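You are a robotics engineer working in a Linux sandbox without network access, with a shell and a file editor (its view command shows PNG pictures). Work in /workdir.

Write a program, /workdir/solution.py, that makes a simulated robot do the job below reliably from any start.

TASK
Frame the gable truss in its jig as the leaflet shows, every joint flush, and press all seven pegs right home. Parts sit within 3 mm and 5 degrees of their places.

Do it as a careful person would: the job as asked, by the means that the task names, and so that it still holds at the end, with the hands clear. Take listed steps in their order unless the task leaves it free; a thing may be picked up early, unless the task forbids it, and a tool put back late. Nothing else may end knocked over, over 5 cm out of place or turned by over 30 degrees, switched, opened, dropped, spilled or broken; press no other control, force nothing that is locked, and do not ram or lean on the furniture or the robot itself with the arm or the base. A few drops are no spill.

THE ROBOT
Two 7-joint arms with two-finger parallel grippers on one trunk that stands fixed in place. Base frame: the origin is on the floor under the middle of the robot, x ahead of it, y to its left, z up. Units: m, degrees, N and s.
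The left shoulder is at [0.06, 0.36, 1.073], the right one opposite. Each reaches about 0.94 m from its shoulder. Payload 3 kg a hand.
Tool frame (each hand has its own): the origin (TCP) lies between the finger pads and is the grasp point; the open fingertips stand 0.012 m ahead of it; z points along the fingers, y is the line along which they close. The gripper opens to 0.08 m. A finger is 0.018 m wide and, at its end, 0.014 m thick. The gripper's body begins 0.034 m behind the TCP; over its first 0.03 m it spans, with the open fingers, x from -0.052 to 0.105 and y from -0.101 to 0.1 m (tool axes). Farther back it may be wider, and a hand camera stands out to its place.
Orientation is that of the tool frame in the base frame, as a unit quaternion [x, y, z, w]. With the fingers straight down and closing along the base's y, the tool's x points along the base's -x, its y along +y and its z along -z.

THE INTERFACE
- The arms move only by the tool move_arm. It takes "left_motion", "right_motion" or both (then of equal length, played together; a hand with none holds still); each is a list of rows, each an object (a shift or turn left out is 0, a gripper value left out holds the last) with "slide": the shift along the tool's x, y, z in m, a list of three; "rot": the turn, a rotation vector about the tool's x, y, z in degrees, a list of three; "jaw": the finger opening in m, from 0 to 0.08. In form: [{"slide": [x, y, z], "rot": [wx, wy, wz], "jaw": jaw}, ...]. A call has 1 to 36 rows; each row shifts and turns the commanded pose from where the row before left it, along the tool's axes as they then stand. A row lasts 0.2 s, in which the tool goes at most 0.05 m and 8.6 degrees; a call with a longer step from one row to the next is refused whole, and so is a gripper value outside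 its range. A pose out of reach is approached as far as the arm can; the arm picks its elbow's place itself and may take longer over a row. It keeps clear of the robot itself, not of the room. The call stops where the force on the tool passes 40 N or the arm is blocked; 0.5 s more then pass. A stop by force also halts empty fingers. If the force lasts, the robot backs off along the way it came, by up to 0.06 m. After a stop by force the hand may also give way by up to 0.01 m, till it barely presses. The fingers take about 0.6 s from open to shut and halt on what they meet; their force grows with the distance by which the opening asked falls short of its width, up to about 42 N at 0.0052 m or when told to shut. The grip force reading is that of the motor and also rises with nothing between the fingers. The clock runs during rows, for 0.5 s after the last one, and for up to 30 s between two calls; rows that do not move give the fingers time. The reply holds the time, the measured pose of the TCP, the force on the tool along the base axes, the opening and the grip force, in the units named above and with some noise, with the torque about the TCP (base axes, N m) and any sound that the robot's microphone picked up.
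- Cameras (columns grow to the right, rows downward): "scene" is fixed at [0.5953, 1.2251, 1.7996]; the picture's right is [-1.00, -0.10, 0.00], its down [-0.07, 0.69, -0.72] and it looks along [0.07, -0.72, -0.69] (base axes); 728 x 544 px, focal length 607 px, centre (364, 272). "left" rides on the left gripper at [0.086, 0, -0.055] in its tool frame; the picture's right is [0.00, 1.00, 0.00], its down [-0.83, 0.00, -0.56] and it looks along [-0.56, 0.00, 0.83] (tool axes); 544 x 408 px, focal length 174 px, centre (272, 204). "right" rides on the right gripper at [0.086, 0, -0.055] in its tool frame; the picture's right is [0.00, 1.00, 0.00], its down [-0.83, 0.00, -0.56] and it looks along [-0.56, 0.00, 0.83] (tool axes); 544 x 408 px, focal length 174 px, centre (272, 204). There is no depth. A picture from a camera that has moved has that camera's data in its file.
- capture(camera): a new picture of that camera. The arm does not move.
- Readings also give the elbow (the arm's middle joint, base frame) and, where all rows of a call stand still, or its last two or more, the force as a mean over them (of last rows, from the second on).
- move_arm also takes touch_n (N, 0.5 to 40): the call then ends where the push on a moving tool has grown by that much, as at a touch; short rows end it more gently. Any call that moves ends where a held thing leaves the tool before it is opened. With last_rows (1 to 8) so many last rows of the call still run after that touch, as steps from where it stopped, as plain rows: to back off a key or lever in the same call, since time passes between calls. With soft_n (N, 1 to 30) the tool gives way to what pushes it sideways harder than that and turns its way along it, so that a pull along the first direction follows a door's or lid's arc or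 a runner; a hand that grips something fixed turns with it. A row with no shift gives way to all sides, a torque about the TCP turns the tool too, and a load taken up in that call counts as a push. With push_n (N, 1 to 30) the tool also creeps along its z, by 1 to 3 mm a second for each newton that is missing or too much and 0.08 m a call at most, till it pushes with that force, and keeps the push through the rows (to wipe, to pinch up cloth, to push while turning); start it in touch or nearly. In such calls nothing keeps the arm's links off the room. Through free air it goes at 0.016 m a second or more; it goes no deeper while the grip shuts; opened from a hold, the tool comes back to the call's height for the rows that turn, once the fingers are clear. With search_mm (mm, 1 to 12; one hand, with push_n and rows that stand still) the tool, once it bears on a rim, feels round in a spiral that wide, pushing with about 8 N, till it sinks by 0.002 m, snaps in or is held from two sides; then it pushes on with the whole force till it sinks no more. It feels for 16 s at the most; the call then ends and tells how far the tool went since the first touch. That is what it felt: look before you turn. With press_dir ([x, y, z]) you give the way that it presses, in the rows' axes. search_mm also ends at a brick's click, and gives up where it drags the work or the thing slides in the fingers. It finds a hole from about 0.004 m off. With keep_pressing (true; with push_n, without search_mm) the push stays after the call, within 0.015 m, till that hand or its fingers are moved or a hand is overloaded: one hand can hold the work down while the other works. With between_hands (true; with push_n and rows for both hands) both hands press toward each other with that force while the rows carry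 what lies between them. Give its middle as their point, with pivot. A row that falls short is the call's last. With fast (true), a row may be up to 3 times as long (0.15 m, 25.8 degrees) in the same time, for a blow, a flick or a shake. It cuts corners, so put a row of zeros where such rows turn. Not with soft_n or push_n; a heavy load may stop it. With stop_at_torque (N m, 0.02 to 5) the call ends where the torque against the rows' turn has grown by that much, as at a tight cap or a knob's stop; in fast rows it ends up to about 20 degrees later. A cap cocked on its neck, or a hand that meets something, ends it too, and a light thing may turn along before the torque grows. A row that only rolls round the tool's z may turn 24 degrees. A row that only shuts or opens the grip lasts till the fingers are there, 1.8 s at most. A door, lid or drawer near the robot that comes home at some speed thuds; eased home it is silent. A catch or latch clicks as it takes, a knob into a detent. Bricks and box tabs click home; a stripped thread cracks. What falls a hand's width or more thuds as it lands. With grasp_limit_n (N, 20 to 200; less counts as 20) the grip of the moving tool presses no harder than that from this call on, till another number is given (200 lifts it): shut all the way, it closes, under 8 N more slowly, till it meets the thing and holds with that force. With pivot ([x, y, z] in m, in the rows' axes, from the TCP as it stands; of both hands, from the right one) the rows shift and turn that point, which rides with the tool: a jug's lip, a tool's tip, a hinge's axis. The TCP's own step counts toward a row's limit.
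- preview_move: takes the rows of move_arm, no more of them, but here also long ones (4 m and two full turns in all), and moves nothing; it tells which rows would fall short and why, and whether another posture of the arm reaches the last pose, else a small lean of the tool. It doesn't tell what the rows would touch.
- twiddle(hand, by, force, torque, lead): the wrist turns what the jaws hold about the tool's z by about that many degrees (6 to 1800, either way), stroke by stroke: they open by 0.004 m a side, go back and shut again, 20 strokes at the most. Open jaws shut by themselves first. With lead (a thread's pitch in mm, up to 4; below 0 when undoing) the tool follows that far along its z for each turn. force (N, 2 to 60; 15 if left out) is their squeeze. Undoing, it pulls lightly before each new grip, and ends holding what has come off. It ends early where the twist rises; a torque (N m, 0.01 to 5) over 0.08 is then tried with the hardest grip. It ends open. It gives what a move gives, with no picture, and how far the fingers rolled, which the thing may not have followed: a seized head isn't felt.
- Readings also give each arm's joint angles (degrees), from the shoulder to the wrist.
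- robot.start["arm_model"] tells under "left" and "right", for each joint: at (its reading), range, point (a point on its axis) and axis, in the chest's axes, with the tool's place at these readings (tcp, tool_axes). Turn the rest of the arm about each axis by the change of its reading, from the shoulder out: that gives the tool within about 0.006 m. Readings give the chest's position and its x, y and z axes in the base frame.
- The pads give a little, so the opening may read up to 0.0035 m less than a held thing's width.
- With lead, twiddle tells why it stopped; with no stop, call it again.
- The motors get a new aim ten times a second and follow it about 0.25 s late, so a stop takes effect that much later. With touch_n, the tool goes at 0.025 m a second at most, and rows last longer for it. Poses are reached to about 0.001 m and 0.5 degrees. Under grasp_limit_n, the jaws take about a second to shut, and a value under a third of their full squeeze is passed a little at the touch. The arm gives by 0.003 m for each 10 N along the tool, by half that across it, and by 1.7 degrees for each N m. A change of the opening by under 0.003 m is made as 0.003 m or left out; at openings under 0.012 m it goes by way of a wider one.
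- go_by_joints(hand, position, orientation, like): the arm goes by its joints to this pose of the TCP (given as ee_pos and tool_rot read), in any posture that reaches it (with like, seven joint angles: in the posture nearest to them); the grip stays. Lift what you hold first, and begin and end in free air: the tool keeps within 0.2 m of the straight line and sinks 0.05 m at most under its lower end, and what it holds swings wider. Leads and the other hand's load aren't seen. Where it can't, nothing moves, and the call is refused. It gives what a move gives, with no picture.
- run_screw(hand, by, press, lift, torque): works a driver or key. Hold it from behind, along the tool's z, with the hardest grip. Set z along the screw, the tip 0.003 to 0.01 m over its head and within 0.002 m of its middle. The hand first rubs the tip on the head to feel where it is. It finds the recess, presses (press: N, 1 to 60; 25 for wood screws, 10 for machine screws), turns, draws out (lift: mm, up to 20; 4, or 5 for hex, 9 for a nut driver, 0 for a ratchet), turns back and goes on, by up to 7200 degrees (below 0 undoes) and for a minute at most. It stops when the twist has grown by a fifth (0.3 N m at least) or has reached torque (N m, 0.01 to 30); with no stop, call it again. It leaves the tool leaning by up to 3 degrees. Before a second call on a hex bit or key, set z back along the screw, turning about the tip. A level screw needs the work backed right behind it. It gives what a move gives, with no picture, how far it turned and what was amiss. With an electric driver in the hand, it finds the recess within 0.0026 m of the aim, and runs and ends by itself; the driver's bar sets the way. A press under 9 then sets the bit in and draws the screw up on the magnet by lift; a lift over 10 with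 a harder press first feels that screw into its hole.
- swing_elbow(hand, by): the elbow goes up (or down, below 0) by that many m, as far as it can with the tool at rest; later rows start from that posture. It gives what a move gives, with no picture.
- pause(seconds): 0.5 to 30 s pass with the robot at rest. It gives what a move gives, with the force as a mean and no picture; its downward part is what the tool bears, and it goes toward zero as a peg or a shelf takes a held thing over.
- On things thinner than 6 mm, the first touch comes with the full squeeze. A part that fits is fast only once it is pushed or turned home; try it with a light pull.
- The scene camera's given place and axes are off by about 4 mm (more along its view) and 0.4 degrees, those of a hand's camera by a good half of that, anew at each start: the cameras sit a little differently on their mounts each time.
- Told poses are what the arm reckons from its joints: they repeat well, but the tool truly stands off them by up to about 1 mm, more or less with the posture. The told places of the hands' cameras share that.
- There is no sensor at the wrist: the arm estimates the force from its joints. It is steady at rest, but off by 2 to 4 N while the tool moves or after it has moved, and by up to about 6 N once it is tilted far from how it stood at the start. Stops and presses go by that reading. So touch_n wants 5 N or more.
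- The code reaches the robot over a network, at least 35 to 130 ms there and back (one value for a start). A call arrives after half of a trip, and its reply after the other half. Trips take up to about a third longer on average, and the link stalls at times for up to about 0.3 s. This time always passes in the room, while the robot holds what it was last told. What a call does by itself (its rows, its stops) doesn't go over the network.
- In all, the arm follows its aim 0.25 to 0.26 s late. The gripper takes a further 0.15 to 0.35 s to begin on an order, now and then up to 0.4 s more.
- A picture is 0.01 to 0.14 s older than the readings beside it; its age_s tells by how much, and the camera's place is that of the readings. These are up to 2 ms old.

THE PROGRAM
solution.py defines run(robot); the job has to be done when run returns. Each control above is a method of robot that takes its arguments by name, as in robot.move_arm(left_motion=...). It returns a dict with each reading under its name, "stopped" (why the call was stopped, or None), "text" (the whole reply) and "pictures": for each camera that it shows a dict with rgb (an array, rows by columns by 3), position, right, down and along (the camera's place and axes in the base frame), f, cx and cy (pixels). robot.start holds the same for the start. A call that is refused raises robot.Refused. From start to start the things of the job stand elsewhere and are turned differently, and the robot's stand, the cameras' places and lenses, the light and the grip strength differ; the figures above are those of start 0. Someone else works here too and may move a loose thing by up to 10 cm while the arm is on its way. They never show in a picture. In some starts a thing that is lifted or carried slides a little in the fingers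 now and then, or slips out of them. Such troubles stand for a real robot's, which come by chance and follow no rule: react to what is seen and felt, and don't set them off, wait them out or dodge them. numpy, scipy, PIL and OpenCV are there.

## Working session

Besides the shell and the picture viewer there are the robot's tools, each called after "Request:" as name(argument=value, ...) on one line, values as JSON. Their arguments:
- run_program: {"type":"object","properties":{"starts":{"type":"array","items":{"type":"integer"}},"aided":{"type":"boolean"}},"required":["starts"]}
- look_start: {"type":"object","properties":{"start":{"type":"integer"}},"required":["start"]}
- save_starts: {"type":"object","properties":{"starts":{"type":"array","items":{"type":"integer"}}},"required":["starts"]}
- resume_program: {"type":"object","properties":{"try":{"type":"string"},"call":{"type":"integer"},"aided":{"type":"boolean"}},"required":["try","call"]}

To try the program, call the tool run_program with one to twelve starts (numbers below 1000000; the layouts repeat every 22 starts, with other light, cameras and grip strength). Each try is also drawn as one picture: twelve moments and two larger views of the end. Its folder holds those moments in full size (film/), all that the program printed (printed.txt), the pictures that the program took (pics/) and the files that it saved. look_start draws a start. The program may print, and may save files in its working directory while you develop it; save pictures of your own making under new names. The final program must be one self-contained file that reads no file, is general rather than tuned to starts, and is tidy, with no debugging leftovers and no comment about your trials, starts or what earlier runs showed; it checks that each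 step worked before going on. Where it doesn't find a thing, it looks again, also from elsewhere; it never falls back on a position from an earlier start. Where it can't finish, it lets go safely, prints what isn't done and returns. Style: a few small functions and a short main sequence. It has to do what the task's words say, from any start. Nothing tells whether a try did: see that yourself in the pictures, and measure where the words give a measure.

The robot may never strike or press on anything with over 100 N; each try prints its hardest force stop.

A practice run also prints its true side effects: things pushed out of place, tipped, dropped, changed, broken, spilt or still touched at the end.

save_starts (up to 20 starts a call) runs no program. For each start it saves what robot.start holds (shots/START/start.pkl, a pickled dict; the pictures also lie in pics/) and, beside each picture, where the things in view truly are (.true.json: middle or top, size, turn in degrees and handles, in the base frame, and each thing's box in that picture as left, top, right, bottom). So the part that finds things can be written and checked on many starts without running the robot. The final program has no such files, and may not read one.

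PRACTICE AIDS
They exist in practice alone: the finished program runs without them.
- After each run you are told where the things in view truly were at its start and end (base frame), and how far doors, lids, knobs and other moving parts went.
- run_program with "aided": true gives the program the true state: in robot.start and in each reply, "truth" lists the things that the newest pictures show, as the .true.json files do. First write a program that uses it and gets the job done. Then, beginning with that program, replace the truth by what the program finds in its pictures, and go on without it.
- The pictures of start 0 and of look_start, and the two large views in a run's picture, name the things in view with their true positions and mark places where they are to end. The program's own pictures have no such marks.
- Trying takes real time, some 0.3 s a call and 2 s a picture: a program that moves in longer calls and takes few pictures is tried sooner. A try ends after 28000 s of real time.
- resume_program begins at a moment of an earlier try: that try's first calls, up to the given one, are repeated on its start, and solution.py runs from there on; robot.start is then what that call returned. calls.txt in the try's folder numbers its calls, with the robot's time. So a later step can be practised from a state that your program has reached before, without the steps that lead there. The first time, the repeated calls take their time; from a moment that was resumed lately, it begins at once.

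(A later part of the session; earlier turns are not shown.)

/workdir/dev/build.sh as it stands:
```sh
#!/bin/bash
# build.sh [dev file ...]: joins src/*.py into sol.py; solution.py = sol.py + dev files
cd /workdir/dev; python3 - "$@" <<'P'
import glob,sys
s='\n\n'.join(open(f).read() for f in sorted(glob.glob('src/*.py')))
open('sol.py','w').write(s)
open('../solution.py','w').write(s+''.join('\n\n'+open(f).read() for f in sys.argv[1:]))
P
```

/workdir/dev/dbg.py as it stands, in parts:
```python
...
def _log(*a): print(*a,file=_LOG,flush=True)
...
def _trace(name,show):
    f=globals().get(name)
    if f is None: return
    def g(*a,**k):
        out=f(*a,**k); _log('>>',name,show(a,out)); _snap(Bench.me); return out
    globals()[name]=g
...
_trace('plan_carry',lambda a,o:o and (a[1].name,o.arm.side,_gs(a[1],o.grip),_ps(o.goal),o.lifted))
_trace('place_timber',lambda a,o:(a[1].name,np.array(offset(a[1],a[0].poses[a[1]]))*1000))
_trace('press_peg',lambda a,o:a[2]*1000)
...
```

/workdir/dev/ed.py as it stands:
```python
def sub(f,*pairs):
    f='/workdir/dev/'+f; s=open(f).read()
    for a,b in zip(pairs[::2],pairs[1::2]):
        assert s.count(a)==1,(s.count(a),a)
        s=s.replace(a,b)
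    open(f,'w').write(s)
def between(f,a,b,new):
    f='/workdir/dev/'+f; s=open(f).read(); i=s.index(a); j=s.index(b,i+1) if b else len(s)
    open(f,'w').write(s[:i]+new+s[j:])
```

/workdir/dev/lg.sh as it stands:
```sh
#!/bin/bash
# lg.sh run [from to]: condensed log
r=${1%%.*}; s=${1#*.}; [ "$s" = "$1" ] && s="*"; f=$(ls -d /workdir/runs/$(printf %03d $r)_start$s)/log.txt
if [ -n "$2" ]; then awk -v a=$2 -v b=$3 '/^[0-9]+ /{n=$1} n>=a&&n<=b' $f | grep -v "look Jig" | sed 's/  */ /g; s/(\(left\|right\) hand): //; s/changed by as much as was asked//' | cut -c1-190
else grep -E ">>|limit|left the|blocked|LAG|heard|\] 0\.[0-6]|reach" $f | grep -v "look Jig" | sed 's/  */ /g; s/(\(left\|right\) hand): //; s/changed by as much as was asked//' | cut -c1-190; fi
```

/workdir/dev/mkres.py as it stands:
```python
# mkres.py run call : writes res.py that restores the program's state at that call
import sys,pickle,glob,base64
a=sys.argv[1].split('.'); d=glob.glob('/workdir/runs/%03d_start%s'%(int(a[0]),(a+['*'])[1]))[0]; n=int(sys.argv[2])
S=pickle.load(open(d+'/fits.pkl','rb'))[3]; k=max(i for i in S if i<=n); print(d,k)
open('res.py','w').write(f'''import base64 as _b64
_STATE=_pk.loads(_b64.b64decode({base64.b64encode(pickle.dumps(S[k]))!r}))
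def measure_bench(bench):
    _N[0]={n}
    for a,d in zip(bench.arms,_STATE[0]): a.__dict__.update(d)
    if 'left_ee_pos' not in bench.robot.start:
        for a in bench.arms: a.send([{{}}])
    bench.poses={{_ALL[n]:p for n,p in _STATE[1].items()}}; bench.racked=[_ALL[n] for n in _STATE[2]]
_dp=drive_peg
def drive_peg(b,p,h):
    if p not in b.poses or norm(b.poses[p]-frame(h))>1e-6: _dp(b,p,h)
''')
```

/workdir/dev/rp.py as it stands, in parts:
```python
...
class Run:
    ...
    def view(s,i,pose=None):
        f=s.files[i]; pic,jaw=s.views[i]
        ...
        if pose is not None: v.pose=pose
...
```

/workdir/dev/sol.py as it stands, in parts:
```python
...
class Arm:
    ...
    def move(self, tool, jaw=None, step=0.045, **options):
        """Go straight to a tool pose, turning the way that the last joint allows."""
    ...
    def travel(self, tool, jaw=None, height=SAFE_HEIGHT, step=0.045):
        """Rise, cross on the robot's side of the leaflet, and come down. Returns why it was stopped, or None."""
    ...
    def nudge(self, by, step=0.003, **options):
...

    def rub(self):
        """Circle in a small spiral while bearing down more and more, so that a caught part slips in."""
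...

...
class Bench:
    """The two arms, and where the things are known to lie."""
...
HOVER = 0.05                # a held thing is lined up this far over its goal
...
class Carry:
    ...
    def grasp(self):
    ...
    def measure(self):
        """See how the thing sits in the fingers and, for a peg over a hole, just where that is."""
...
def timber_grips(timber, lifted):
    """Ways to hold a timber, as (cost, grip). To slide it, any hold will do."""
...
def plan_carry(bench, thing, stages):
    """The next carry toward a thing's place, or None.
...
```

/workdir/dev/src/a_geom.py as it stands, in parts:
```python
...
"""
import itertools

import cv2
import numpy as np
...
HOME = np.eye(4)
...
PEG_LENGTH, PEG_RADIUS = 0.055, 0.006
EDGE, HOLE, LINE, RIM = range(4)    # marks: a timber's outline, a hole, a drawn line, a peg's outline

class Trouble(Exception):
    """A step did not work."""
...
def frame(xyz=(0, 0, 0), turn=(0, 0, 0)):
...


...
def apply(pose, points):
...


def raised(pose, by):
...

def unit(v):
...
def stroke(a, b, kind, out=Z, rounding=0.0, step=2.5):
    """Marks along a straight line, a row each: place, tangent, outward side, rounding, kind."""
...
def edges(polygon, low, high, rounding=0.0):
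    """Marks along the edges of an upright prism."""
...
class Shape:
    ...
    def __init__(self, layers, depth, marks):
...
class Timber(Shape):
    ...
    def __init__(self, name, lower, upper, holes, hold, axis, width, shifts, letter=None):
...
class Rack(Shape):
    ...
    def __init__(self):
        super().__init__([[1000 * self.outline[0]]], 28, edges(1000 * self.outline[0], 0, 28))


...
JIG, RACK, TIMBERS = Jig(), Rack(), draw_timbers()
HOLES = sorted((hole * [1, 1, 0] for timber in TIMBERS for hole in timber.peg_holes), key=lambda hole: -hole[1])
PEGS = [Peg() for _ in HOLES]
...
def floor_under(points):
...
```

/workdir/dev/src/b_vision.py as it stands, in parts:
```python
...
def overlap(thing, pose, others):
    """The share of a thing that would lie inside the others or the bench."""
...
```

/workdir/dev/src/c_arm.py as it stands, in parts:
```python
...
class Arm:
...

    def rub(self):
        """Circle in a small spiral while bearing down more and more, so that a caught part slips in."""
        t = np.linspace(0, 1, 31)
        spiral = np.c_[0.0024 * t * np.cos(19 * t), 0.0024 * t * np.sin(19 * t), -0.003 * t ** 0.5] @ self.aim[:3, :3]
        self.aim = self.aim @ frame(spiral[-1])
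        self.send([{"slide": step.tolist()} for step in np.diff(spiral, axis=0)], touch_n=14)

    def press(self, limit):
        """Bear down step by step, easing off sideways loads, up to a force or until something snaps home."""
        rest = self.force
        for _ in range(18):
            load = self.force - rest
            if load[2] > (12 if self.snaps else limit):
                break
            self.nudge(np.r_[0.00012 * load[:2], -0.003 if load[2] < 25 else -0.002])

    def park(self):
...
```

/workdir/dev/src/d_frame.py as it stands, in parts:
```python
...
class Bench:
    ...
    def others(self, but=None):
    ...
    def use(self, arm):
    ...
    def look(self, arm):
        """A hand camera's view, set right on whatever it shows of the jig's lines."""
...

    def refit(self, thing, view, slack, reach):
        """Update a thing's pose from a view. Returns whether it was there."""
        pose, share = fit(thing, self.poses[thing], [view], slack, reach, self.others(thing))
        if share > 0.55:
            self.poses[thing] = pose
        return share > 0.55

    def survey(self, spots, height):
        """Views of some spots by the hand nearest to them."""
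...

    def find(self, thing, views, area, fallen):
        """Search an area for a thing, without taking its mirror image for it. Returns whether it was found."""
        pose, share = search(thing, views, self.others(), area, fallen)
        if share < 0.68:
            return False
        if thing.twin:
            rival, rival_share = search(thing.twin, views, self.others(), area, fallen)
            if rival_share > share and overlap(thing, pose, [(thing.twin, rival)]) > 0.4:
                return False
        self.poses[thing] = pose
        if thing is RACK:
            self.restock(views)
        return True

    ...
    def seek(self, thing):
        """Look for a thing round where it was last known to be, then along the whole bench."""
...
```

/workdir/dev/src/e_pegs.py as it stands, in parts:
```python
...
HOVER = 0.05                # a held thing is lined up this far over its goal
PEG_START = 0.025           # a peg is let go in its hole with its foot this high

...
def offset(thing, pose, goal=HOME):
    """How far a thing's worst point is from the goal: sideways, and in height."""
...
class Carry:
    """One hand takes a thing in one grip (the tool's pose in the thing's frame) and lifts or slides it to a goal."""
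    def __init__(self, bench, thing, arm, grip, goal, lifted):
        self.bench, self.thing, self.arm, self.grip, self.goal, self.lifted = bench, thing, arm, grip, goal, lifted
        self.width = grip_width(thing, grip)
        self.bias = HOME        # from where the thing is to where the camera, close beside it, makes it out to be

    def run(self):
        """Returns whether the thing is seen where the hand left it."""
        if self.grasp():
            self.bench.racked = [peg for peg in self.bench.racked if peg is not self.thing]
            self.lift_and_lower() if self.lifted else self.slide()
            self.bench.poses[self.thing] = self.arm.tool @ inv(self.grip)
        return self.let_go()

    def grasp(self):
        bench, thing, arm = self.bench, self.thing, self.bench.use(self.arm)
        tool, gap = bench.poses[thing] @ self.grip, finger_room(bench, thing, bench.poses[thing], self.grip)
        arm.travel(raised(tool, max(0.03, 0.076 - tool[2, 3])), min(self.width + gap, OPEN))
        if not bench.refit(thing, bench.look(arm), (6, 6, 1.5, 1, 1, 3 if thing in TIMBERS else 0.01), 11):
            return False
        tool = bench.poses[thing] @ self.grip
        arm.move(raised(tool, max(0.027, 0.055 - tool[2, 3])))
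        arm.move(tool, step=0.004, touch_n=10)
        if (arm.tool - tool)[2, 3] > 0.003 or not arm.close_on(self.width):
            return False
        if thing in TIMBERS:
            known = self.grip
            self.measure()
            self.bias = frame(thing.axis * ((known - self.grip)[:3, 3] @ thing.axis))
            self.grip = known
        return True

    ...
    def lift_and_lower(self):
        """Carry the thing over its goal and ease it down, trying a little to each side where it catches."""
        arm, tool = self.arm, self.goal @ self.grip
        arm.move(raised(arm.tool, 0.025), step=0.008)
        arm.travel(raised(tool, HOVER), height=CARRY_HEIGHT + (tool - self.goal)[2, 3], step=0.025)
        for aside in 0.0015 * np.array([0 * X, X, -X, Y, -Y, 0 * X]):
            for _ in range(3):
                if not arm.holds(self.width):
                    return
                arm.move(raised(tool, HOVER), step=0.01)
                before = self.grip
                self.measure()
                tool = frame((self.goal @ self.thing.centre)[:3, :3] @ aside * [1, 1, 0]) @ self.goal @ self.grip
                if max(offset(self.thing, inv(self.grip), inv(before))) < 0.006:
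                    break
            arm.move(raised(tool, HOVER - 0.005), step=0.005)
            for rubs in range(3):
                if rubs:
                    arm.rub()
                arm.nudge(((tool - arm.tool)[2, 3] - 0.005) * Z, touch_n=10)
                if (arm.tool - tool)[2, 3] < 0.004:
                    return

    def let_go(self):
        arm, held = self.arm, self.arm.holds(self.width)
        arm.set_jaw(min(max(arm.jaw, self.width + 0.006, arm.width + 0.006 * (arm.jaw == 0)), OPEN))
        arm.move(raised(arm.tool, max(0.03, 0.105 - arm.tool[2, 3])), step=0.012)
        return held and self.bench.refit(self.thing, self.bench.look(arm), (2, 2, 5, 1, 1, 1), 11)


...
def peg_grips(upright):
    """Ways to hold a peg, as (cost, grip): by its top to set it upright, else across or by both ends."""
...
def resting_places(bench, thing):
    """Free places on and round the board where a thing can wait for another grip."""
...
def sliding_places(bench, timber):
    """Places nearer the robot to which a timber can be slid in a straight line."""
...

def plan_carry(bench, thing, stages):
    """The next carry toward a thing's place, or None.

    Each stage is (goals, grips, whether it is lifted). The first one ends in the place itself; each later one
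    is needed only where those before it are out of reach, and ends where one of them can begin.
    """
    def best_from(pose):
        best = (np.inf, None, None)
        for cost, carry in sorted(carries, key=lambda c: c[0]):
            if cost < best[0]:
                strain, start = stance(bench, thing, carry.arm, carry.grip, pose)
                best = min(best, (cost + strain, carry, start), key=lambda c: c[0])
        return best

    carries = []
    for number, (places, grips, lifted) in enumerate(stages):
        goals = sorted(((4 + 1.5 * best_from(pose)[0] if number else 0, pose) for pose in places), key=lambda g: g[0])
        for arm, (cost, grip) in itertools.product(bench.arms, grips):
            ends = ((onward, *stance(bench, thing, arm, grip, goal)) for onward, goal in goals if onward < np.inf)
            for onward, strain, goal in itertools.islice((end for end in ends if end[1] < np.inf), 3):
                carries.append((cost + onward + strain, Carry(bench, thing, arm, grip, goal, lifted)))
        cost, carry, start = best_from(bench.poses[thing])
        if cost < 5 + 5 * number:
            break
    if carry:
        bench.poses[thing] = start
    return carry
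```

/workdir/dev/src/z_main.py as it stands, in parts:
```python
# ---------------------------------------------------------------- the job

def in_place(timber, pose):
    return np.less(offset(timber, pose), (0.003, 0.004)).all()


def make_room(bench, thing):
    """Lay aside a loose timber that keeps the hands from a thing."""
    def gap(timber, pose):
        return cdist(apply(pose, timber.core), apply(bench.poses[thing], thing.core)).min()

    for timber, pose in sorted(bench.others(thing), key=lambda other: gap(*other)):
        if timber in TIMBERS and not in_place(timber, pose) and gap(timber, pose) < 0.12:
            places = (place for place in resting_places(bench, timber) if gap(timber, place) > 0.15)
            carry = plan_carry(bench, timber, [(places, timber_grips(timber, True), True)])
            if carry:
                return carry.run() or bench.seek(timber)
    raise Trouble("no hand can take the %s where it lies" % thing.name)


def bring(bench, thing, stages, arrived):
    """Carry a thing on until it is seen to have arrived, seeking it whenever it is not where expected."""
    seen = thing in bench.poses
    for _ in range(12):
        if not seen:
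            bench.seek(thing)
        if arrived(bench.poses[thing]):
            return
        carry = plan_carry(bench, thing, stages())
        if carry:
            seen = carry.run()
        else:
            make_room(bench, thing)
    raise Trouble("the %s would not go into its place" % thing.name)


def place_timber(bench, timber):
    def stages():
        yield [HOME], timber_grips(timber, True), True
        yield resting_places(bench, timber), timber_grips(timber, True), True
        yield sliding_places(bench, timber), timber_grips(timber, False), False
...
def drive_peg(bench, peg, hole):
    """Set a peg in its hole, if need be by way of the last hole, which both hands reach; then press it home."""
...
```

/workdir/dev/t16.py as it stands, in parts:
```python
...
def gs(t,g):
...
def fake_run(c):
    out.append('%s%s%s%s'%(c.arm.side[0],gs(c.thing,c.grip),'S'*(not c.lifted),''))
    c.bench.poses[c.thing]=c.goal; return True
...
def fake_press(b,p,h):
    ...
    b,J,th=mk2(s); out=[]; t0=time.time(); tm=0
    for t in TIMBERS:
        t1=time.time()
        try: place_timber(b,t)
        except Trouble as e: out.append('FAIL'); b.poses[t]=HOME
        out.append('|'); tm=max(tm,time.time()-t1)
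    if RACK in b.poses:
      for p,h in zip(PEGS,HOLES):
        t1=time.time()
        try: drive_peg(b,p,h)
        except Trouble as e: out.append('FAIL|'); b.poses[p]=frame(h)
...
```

View /tmp/o.png

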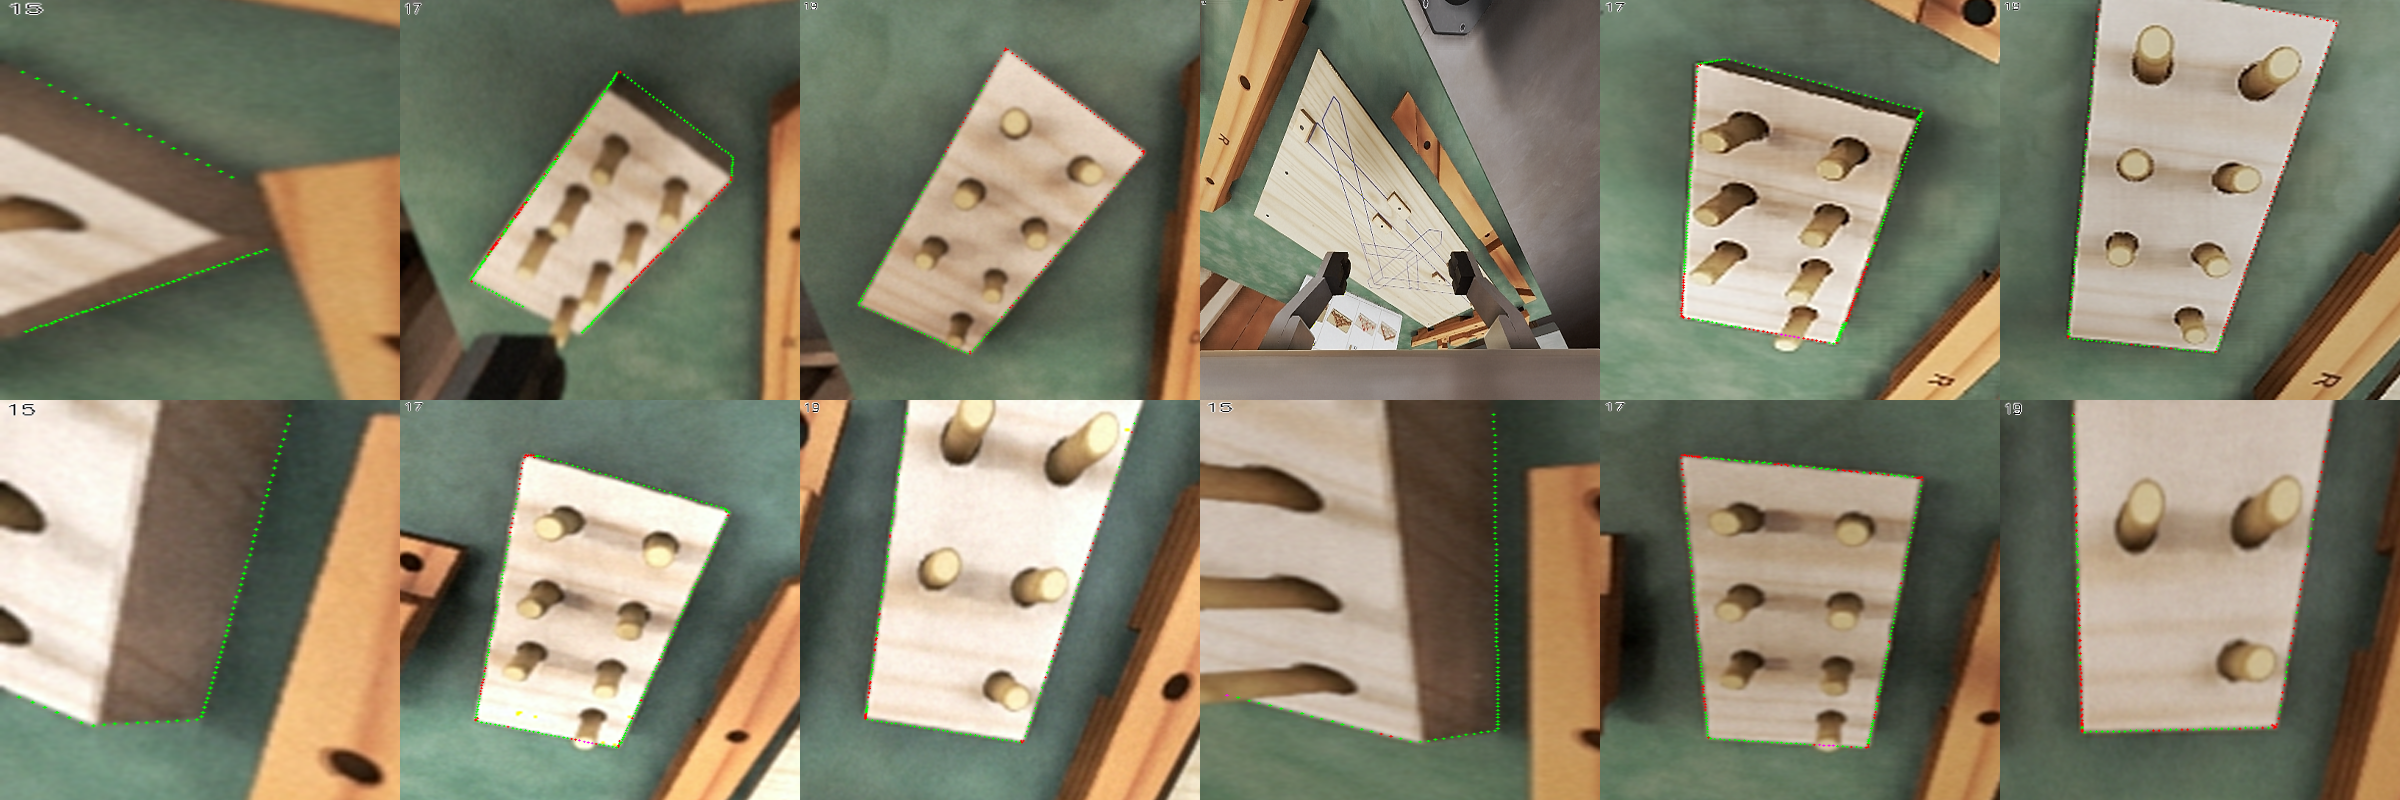

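```bash
cd /workdir/dev; python3 - <<'E'
from ed import *
sub('src/a_geom.py','''        super().__init__([[1000 * self.outline[0]]], 28, edges(1000 * self.outline[0], 0, 28))''',
'''        top = np.c_[1000 * self.outline[0], [28] * 4]
        marks = [m for a, b in zip(np.roll(top, 1, 0), top) for m in stroke(a, b, BRINK, np.cross(unit(b - a), Z))]
        super().__init__([[top[:, :2]]], 28, marks)''',
'''EDGE, HOLE, LINE, RIM = range(4)    # marks: a timber's outline, a hole, a drawn line, a peg's outline''',
'''EDGE, BRINK, LINE, RIM = range(4)   # marks: a timber's outline, a step into the dark, a drawn line, a peg's outline''')
import re
s=open('src/a_geom.py').read(); s=re.sub(r'\bHOLE\b','BRINK',s); open('src/a_geom.py','w').write(s)
E
./build.sh dbg.py; python3 t18.py 15.0 15.18 15.7 | grep -o "[0-9.]* rack.*"
python3 mkres.py 15.7 202
cat > ex3.py <<'E'
def _run(robot):
    b=Bench(robot); measure_bench(b); t=TIMBERS[5]
    c=plan_carry(b,t,[([HOME],timber_grips(t,True),True)]); arm=c.arm
    assert c.grasp()
    arm.move(raised(arm.tool,.025),step=.008); tool=c.grip
    arm.travel(raised(tool,HOVER),height=.1,step=.025)
    for dx,dy,yaw in [(0,0,0),(1.5,1.5,0),(-1.5,-1.5,0),(1.5,-1.5,0),(-1.5,1.5,0),(0,0,.4),(0,0,-.4),(0,0,0)]:
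        for _ in range(2):
            arm.move(raised(tool,HOVER),step=.01); c.measure(); tool=frame((dx/1000,dy/1000,0))@c.grip@frame(turn=-yaw*Z)
        _log('>> TRY',dx,dy,yaw)
        arm.move(raised(tool,HOVER-.005),step=.005)
        for rubs in range(3):
            if rubs: arm.rub()
            arm.nudge(((tool-arm.tool)[2,3]-.005)*Z,touch_n=10)
            if (arm.tool-tool)[2,3]<.004: break
        print(dx,dy,yaw,'rubs',rubs,round((arm.tool-tool)[2,3]*1000,1))
        arm.nudge(.03*Z,step=.006)
E
./build.sh dbg.py res.py ex3.py; sed -n 198,204p ../runs/015_start7/calls.txt | cut -c1-100
```

```text
1.00 rack True
0.99 rack True
0.99 rack True
/workdir/runs/015_start7 201
198 387.9 s move_arm
199 390.7 s move_arm
200 390.8 s capture
201 394.7 s move_arm
202 402.4 s move_arm
203 403.6 s move_arm
204 405.3 s move_arm
```

```bash
cd /workdir/dev; python3 mkres.py 15.7 201; ./build.sh dbg.py res.py ex3.py
```

```text
/workdir/runs/015_start7 201
```

Request:
resume_program(try="015_start7", call=201)

```text
start 7: the program ran to its end; ended at 600 s after 94 calls; force stops 0; side effects: truss rafter r is still touched; picture: runs/016_start7/film.png
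truly, at the start (base frame, m): tie beam middle [0.541, 0.12, 0.759], turned -87.0 degrees; king post middle [0.827, 0.728, 0.759], turned -150.0 degrees; left strut middle [0.609, 0.617, 0.759], turned -100.0 degrees; right strut middle [0.652, -0.459, 0.759], turned 168.0 degrees; left rafter middle [0.904, 0.558, 0.759], turned -6.0 degrees; right rafter middle [0.764, -0.258, 0.759], turned -1.0 degrees; oak peg middle [0.57, -0.33, 0.775], turned -92.0 degrees; oak peg middle [0.613, -0.331, 0.775], turned -92.0 degrees; oak peg middle [0.656, -0.333, 0.775], turned -92.0 degrees; oak peg middle [0.699, -0.334, 0.775], turned -92.0 degrees; oak peg middle [0.569, -0.372, 0.775], turned -92.0 degrees; oak peg middle [0.612, -0.373, 0.775], turned -92.0 degrees; oak peg middle [0.655, -0.375, 0.775], turned -92.0 degrees; peg block middle [0.634, -0.353, 0.754], turned -92.0 degrees
truly, at the end (base frame, m): tie beam middle [0.694, 0.15, 0.771], turned -90.0 degrees; king post middle [0.781, 0.151, 0.771], turned 0.0 degrees; left strut middle [0.779, 0.21, 0.771], turned -127.0 degrees; right strut middle [0.784, 0.085, 0.771], turned -53.0 degrees; left rafter middle [0.766, 0.314, 0.771], turned -53.0 degrees; right rafter middle [0.766, -0.014, 0.816], turned -127.0 degrees; oak peg middle [0.57, -0.33, 0.775], turned -92.0 degrees; oak peg middle [0.613, -0.331, 0.775], turned -92.0 degrees; oak peg middle [0.656, -0.333, 0.775], turned -92.0 degrees; oak peg middle [0.699, -0.334, 0.775], turned -92.0 degrees; oak peg middle [0.569, -0.372, 0.775], turned -92.0 degrees; oak peg middle [0.612, -0.373, 0.775], turned -92.0 degrees; oak peg middle [0.655, -0.375, 0.776], turned -92.0 degrees; peg block middle [0.634, -0.353, 0.754], turned -92.0 degrees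; truss leaflet middle [1.103, 0.114, 0.873], turned -97.0 degrees
0 0 0 rubs 0 -0.6
1.5 1.5 0 rubs 2 16.5
-1.5 -1.5 0 rubs 1 -0.7
1.5 -1.5 0 rubs 2 9.6
-1.5 1.5 0 rubs 2 14.2
0 0 0.4 rubs 2 13.2
0 0 -0.4 rubs 2 14.8
0 0 0 rubs 2 14.5
real s 479
```

```bash
cd /workdir/dev; ./lg.sh 16 205 262 | sed 's/right rafter//; s/<genexpr>//; s/{.touch_n.: /T/' | cut -c1-125
```

```text
206 r  [ 85.7 -408.9 54.6] w53.8 F [0.7, -0.1, -1.1] 
207 r  [ 85.3 -408.9 16. ] w53.8 F [0.5, -0.1, 0.4] T10} 
208 r  [ 85.3 -408.8 16.1] w37.8 F [0.5, -0.1, 1.5] 
 fit#3   [209] 1.00 d [ 0.8 -0. 0. ] [ 0.04 -0.06 -0.12] at [ -1.8 -244.7 -12. ] [ -0.57 0.21 125.61]
 fit#4   [209] 1.00 d [-0.9 -0.2 1.2] [ 0.04 -0.79 -0.23] at [ -0.2 -244.6 -10.8] [ 0.24 0.61 125.51]
210 r  [ 85.9 -409.2 41.1] w37.8 F [1.6, -0.2, -4.7] 
211 r  [ 86.1 -409.6 99.8] w37.8 F [2.1, -0.5, -2.7] 
212 r  [ 63.3 -175.7 98.3] w37.8 F [1.8, 0.6, -3.1] 
213 r  [ 62.7 -176.4 77.8] w37.8 F [0.9, -0.4, -1.4] 
214 r  [ 62.8 -176.3 78.1] w37.8 F [0.8, -0.3, -1.4] 
 fit#6   [215] 1.00 d [ 0.3 0.3 -0. ] [ 0.03 -0.26 0.02] at [-0.1 0.8 49.6] [0.18 0.06 0.38]
 fit#7   [215] 0.90 d [ 1.1 0.1 -0.6] [ 0.02 0.08 -0.07] at [ 0.6 1.4 49. ] [-0.1 0.26 0.29]
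216 r  [ 63. -177. 78.] w37.8 F [-1.3, 0.6, -4.0] 
 fit#9   [217] 1.00 d [ 0. 0. -0.] [0.01 0.01 0.01] at [ 0.3 -0.2 49.8] [-0.31 -0.13 0.05]
 fit#10   [217] 0.90 d [ 0.8 -0.2 -0.6] [ 0. 0.32 -0.09] at [ 0.9 0.4 49.2] [-0.56 0.05 -0.06]
>> TRY 0 0 0
218 r  [ 62.8 -177.4 72.6] w37.8 F [1.2, -1.5, -3.5] 
219 r  [ 63.2 -176.8 27.5] w37.8 F [-0.8, -2.1, 4.5] T10} 
220 r  [ 63.2 -176.9 53.4] w37.8 F [2.5, -1.7, -3.2] 
221 r  [ 62.8 -176.1 78.3] w37.8 F [0.3, -1.1, -4.5] 
 fit#12   [222] 1.00 d [ 0.3 -0.1 -0. ] [ 0.02 -0.4 -0.05] at [ 0.5 1. 50.1] [-0.11 0.02 0.01]
 fit#13   [222] 0.90 d [ 0.8 -0.2 -0.3] [ 0.02 -0.19 -0.11] at [ 0.9 1.3 49.7] [-0.28 0.15 -0.05]
223 r  [ 63.9 -174.6 78.8] w37.8 F [1.2, -1.9, -3.3] 
 fit#15   [224] 1.00 d [ 0. 0. -0.] [ 0.02 -0. 0. ] at [ 1.7 2.5 50.5] [-0.09 0.03 0.02]
 fit#16   [224] 0.90 d [ 0.5 -0.1 -0.4] [ 0.02 0.22 -0.06] at [ 2. 2.9 50.1] [-0.28 0.16 -0.04]
>> TRY 1.5 1.5 0
225 r  [ 64.4 -176. 72.5] w37.8 F [1.4, 0.5, -1.7] 
226 r  [ 64.5 -176.2 46.1] w37.8 F [1.3, -0.9, -1.8] T10} STOP row 17  
227 r  [ 64.6 -175.9 45. ] w37.8 F [-8.9, -3.2, 3.7] T14} 
228 r  [ 64.7 -175.6 45. ] w37.8 F [-2.3, -1.5, 0.8] T10} STOP row 5  
229 r  [ 64.9 -175. 44.8] w37.8 F [-4.7, -2.3, 3.0] T14} STOP row 12  
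230 r  [ 64.9 -174.9 44.7] w37.8 F [-4.8, -2.9, 0.9] T10} STOP row 4  
231 r  [ 66.6 -174. 74.7] w37.8 F [1.4, -0.4, -2.3] 
232 r  [ 63.9 -175.5 78. ] w37.8 F [0.5, 0.7, -5.1] 
 fit#18   [233] 0.82 d [ 0.3 -0.1 0. ] [ 0.01 -1.49 -0.1 ] at [ 2.1 2.2 49.9] [ 1.09 -0.76 -0.09]
 fit#19   [233] 0.82 d [ 0.3 -0.1 0. ] [ 0.01 -1.5 -0.1 ] at [ 2.1 2.2 49.9] [ 1.1 -0.77 -0.09]
234 r  [ 61.1 -178.5 77.8] w37.8 F [0.5, 1.1, -2.4] 
 fit#21   [235] 0.82 d [ 0. 0. -0.] [ 0.01 -0. 0.02] at [-1.4 -1. 49.2] [-0.29 0.21 -0.09]
 fit#22   [235] 0.82 d [ 0.1 -0. -0.1] [0.01 0.04 0.01] at [-1.3 -0.9 49.1] [-0.32 0.23 -0.1 ]
>> TRY -1.5 -1.5 0
236 r  [ 60.7 -178.2 74.1] w37.8 F [0.6, -1.1, -1.1] 
237 r  [ 61.3 -178.3 46.4] w37.8 F [0.8, -0.8, -0.1] T10} STOP row 18  
238 r  [ 63.3 -178. 45.9] w37.8 F [-0.3, -2.3, 3.8] T14} 
239 r  [ 62.5 -178.1 27.9] w37.8 F [0.4, -0.2, 0.9] T10} STOP row 10  
240 r  [ 62.6 -178. 57.5] w37.8 F [1.7, -2.1, -1.5] 
241 r  [ 61.7 -178.6 78.8] w37.8 F [2.0, -0.9, -3.7] 
 fit#24   [242] 0.82 d [0.1 0. 0. ] [ 0.01 -0.42 0.03] at [-0.2 -1.1 50.1] [-0.14 -0.35 0.07]
 fit#25   [242] 0.82 d [0. 0. 0.] [ 0.01 -0.45 0.04] at [-0.2 -1.1 50.1] [-0.12 -0.37 0.07]
243 r  [ 64.4 -178.8 79.1] w37.8 F [0.3, -0.8, -2.8] 
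 fit#27   [244] 0.82 d [ 0. -0. -0.] [ 0.01 -0.01 -0. ] at [ 2.1 -1.2 50.2] [-0.36 0.11 0.06]
 fit#28   [244] 0.82 d [ 0. -0. -0.] [ 0.01 -0.01 -0. ] at [ 2.1 -1.2 50.2] [-0.36 0.11 0.06]
>> TRY 1.5 -1.5 0
245 r  [ 64.7 -178.4 73.8] w37.8 F [1.2, -0.2, -3.0] 
246 r  [ 64.9 -177.8 46.3] w37.8 F [-1.0, -0.6, -0.8] T10} STOP row 18  
247 r  [ 65.9 -177.8 43.5] w37.8 F [-6.3, -0.1, -0.8] T14} 
248 r  [ 65.5 -177.7 39.6] w37.8 F [-3.6, 0.7, -1.1] T10} STOP row 6  
249 r  [ 66. -177.3 38.5] w37.8 F [-4.7, -2.0, -0.3] T14} STOP row 22  
250 r  [ 66. -177.3 38.3] w37.8 F [-7.2, -4.3, 1.4] T10} STOP row 3  
251 r  [ 67.1 -176.6 66.6] w37.8 F [-0.7, -2.7, -6.2] 
252 r  [ 63.5 -178.6 80.4] w37.8 F [1.1, -2.1, -5.0] 
 fit#30   [253] 0.69 d [ 0.2 -0.5 0. ] [-0.04 -4.98 -0.68] at [ 2.3 -1.2 51.6] [ 3.56 -2.77 -0.69]
 fit#31   [253] 1.00 d [-2.4 0.4 2.7] [ 0.02 -7.56 0.1 ] at [ 0. -2.8 54.4] [ 5.66 -4.27 0.08]
254 r  [ 61.2 -174. 78. ] w37.8 F [2.5, -1.3, -2.7] 
 fit#33   [255] 1.00 d [0.1 0.1 0. ] [-0.02 0.01 0.05] at [-2.6 2. 49.9] [-0.34 -0.09 0.02]
 fit#34   [255] 1.00 d [0. 0.1 0.2] [-0.03 -0.11 0.06] at [-2.7 2. 50.1] [-0.24 -0.17 0.04]
>> TRY -1.5 1.5 0
256 r  [ 62.2 -174.7 72.7] w37.8 F [1.2, -0.6, -1.7] 
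257 r  [ 62.6 -174.1 64.7] w37.8 F [-0.1, -0.4, -0.7] T10} STOP row 9  
258 r  [ 62.5 -174.8 61.4] w37.8 F [0.6, -1.7, -3.2] T14} 
259 r  [ 63.3 -175.4 43.4] w37.8 F [0.3, -0.9, -1.5] T10} STOP row 13  
260 r  [ 63.9 -176.8 42.2] w37.8 F [-4.8, -3.5, 3.4] T14} 
261 r  [ 64.1 -176.5 42.2] w37.8 F [-3.1, -3.1, -0.3] T10} STOP row 6  
262 r  [ 63.5 -176.1 71.6] w37.8 F [-0.8, -0.2, -4.0] 
```

```bash
cd /workdir/dev; python3 - <<'E'
from ed import *
between('src/c_arm.py','    def rub(','    def press(','')
sub('src/e_pegs.py','''            for rubs in range(3):
                if rubs:
                    arm.rub()
                arm.nudge(((tool - arm.tool)[2, 3] - 0.005) * Z, touch_n=10)
                if (arm.tool - tool)[2, 3] < 0.004:
                    return
''','''            arm.move(raised(tool, -0.005), step=0.003, touch_n=10)
            if (arm.tool - tool)[2, 3] < 0.004:
                return
''','0.0015 * np.array([0 * X, X, -X, Y, -Y, 0 * X])','0.0012 * np.array([0 * X, 0 * X, X, -X, Y, -Y])',
'''def plan_carry(bench, thing, stages):''','''def plan_carry(bench, thing, stages, variety=0.0):''',
'''and ends where one of them can begin.
''','''and ends where one of them can begin.
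    `variety` blurs the costs, so that a grip that keeps failing gives way to another.
''','''                carries.append((cost + onward + strain, Carry(''','''                carries.append((cost + onward + strain + variety * CHANCE.random(), Carry(''',
'''PEG_START = ''','''CHANCE = np.random.default_rng(0)
PEG_START = ''')
sub('src/d_frame.py','''    def find(''','''    def inspect(self):
        """See where the timbers on the board now lie."""
        views = self.survey([(0.05, -0.15), (0.14, 0), (0.05, 0.15)], 0.16)
        for timber in TIMBERS:
            if floor_under((self.poses[timber] @ timber.centre)[:3, 3]) == 0:
                if not self.refit(timber, views, (6, 4, 4, 2, 2, 2), 11):
                    self.seek(timber)

    def find(''','''refit(self, thing, view, slack, reach):
        """Update a thing's pose from a view.''','''refit(self, thing, views, slack, reach):
        """Update a thing's pose from views.''','self.poses[thing], [view], slack','self.poses[thing], views, slack')
sub('src/e_pegs.py','bench.refit(thing, bench.look(arm),','bench.refit(thing, [bench.look(arm)],','self.bench.look(arm), (2, 2, 5','[self.bench.look(arm)], (2, 2, 5')
open('src/z_main.py','w').write('''# ---------------------------------------------------------------- the job

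def unplaced(bench):
    return [timber for timber in TIMBERS
            if timber not in bench.poses or np.greater(offset(timber, bench.poses[timber]), (0.003, 0.004)).any()]


def topmost(bench, timber):
    """The timber itself, or the later one that has to come off it first."""
    lifted = raised(bench.poses[timber], 0.03)
    return next((topmost(bench, later) for later in TIMBERS[TIMBERS.index(timber) + 1:]
                 if overlap(timber, lifted, [(later, bench.poses[later])]) > 0.01), timber)


def plan_aside(bench, thing):
    """A carry that lays aside a timber which lies on a thing or keeps the hands from it."""
    def gap(timber, pose):
        return cdist(apply(pose, timber.core), apply(bench.poses[thing], thing.core)).min()

    movable = unplaced(bench) + ([topmost(bench, thing)] if thing in TIMBERS else [])
    for timber, pose in sorted(bench.others(thing), key=lambda other: gap(*other)):
        if timber in movable and timber is topmost(bench, timber) and gap(timber, pose) < 0.12:
            places = (place for place in resting_places(bench, timber) if gap(timber, place) > 0.1)
            carry = plan_carry(bench, timber, [(places, timber_grips(timber, True), True)])
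            if carry:
                return carry
    raise Trouble("no hand can take the %s where it lies" % thing.name)


def plan_timber(bench, timber, variety):
    stages = [([HOME], timber_grips(timber, True), True),
              (resting_places(bench, timber), timber_grips(timber, True), True),
              (sliding_places(bench, timber), timber_grips(timber, False), False)]
    free = timber is topmost(bench, timber)
    return free and plan_carry(bench, timber, stages, variety) or plan_aside(bench, timber)


def frame_truss(bench):
    """Lay the timbers in the leaflet's order; one that is pushed out of its place is freed and laid again."""
    tries = Counter()
    while unplaced(bench):
        timber = unplaced(bench)[0]
        tries[timber] += 1
        if tries[timber] > TRIES:
            raise Trouble("the %s would not go into its place" % timber.name)
        carry = plan_timber(bench, timber, max(0, tries[timber] - 2))
        carry.run()
        if carry.caught or not unplaced(bench):
            bench.inspect()


def stands_in(pose, hole):
    ends = apply(pose, [0 * Z, PEG_LENGTH * Z]) - hole
    return norm(ends[:, :2], axis=1).max() < 0.008 and ends[:, 2].min() < 0.031


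def set_peg(bench, peg, hole):
    """Stand a peg in its hole, if need be by way of the last hole, which both hands reach."""
    for tries in range(TRIES):
        stages = [([frame(hole + PEG_START * Z)], peg_grips(True), True),
                  ([frame(HOLES[-1] + PEG_START * Z)], peg_grips(True), True),
                  (resting_places(bench, peg), peg_grips(False), True)]
        (plan_carry(bench, peg, stages, max(0, tries - 1)) or plan_aside(bench, peg)).run()
        if stands_in(bench.poses[peg], hole):
            return
    raise Trouble("a peg would not go into its hole")


def press_peg(bench, peg, hole):
    """Push a peg that stands in its hole right home with the shut fingertips."""
    carry = plan_carry(bench, peg, [([frame(hole + PEG_START * Z)], peg_grips(True), True)])
    arm, tool = bench.use(carry.arm), carry.goal @ carry.grip
    tool[:3, 3] = hole + PEG_LENGTH * Z - 0.013 * tool[:3, 2]
    arm.snaps = 0
    for _ in range(3):
        arm.travel(raised(tool, 0.035), 0)
        arm.move(raised(tool, 0.008), step=0.003, touch_n=8)
        arm.press(33)
        home = arm.snaps and (arm.tool - tool)[2, 3] < 0.007
        arm.move(raised(tool, 0.035), step=0.02)
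        if home:
            bench.poses[peg] = frame(hole)
            return
    raise Trouble("a peg would not go home")


def run(robot):
    bench = Bench(robot)
    try:
        measure_bench(bench)
        frame_truss(bench)
        for peg, hole in zip(PEGS, HOLES):
            set_peg(bench, peg, hole)
            press_peg(bench, peg, hole)
    except (Trouble, robot.Refused) as trouble:
        print("Not done:", trouble)
    for arm in bench.arms:
        arm.park()
''')
sub('src/z_main.py','''
def unplaced''','''
TRIES = 12                  # carries allowed for one part


def unplaced''')
sub('src/a_geom.py','import itertools\n','import itertools\nfrom collections import Counter\n')
sub('src/e_pegs.py','''        """Returns whether the thing is seen where the hand left it."""
''','''        """Do the carry, then see where the thing really is."""
''','''        return self.let_go()
''','''        if not self.let_go():
            self.bench.seek(self.thing)
''','''        self.bias = HOME  ''','''        self.caught = False     # whether the thing has come down on something before its goal
        self.bias = HOME  ''','''< 0.004:
                return
''','''< 0.004:
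                return
            self.caught = True
''')
sub('dbg.py',"_trace('place_timber',lambda a,o:(a[1].name,np.array(offset(a[1],a[0].poses[a[1]]))*1000))","_trace('frame_truss',lambda a,o:str(np.array([offset(t,a[0].poses[t]) for t in TIMBERS]).ravel()*1000))")
between('mkres.py','_dp=drive_peg',None,'''_dp,_pp=set_peg,press_peg
def set_peg(b,p,h):
    if p not in b.poses: b.seek(p)
    if not stands_in(b.poses[p],h): _dp(b,p,h)
def press_peg(b,p,h):
    if norm(b.poses[p]-frame(h))>1e-6: _pp(b,p,h)
\'\'\')
''')
sub('t16.py','''    for t in TIMBERS:
        t1=time.time()
        try: place_timber(b,t)
        except Trouble as e: out.append('FAIL'); b.poses[t]=HOME
        out.append('|'); tm=max(tm,time.time()-t1)
''','''    b.inspect=lambda:0
    try: frame_truss(b)
    except Trouble as e: out.append('FAIL')
''','drive_peg(b,p,h)','set_peg(b,p,h); fake_press(b,p,h)',"c.arm.side[0],gs(c.thing,c.grip),'S'","''.join(w[0] for w in c.thing.name.split()).upper()*(c.thing in TIMBERS)+c.arm.side[0],gs(c.thing,c.grip),'S'")
E
./build.sh dbg.py; OMP_NUM_THREADS=1 python3 t16.py 18 3
```

```text
18 TBl LRl-45/+12^ KPl-130/+12S KPl+15/+0 LSl RSl RSl LRl RRl+0/+6^ l Pl| l+0/+12 Pl| l+0/+6 Pl| l+0/+24 Pl| l+0/+12 Pl| r l Pl| r Pl| 8.6 0.4
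3 TBl KPl+114/+0S KPl LSl RSl RSl LRl-15/+12 RRr+15/+6 RRl l Pl| l+0/+6 Pl| l Pl| l+0/+12 Pl| l+0/+6 Pl| l+0/+24 Pl| r Pl| 7.9 0.2
```

```bash
cd /workdir/dev; export OMP_NUM_THREADS=1; (python3 t16.py 0 2 4 6 8 10 12 14 16 20 > /tmp/a.txt 2>&1 &  python3 t16.py 1 5 7 9 11 13 15 17 19 21 > /tmp/b.txt 2>&1; wait); cat /tmp/a.txt /tmp/b.txt | grep -c FAIL;  cat /tmp/a.txt /tmp/b.txt | grep -oE "^[0-9]+|RR[^ ]*" | tr '\n' ' '
```

```text
0
0 RRr+0/+6 2 RRr+0/+6 4 RRr 6 RRr-15/+0^ 8 RRr 10 RRr^ 12 RRl+15/+12^ 14 RRr^ 16 RRr 20 RRr+15/+6^ RRl 1 RRr 5 RRr+0/+12 RRl 7 RRr 9 RRr+0/+6^ RRl 11 RRr-15/+12 13 RRr+0/+6 15 RRr+0/+6 17 RRr+0/+6 19 RRr 21 RRr 
```

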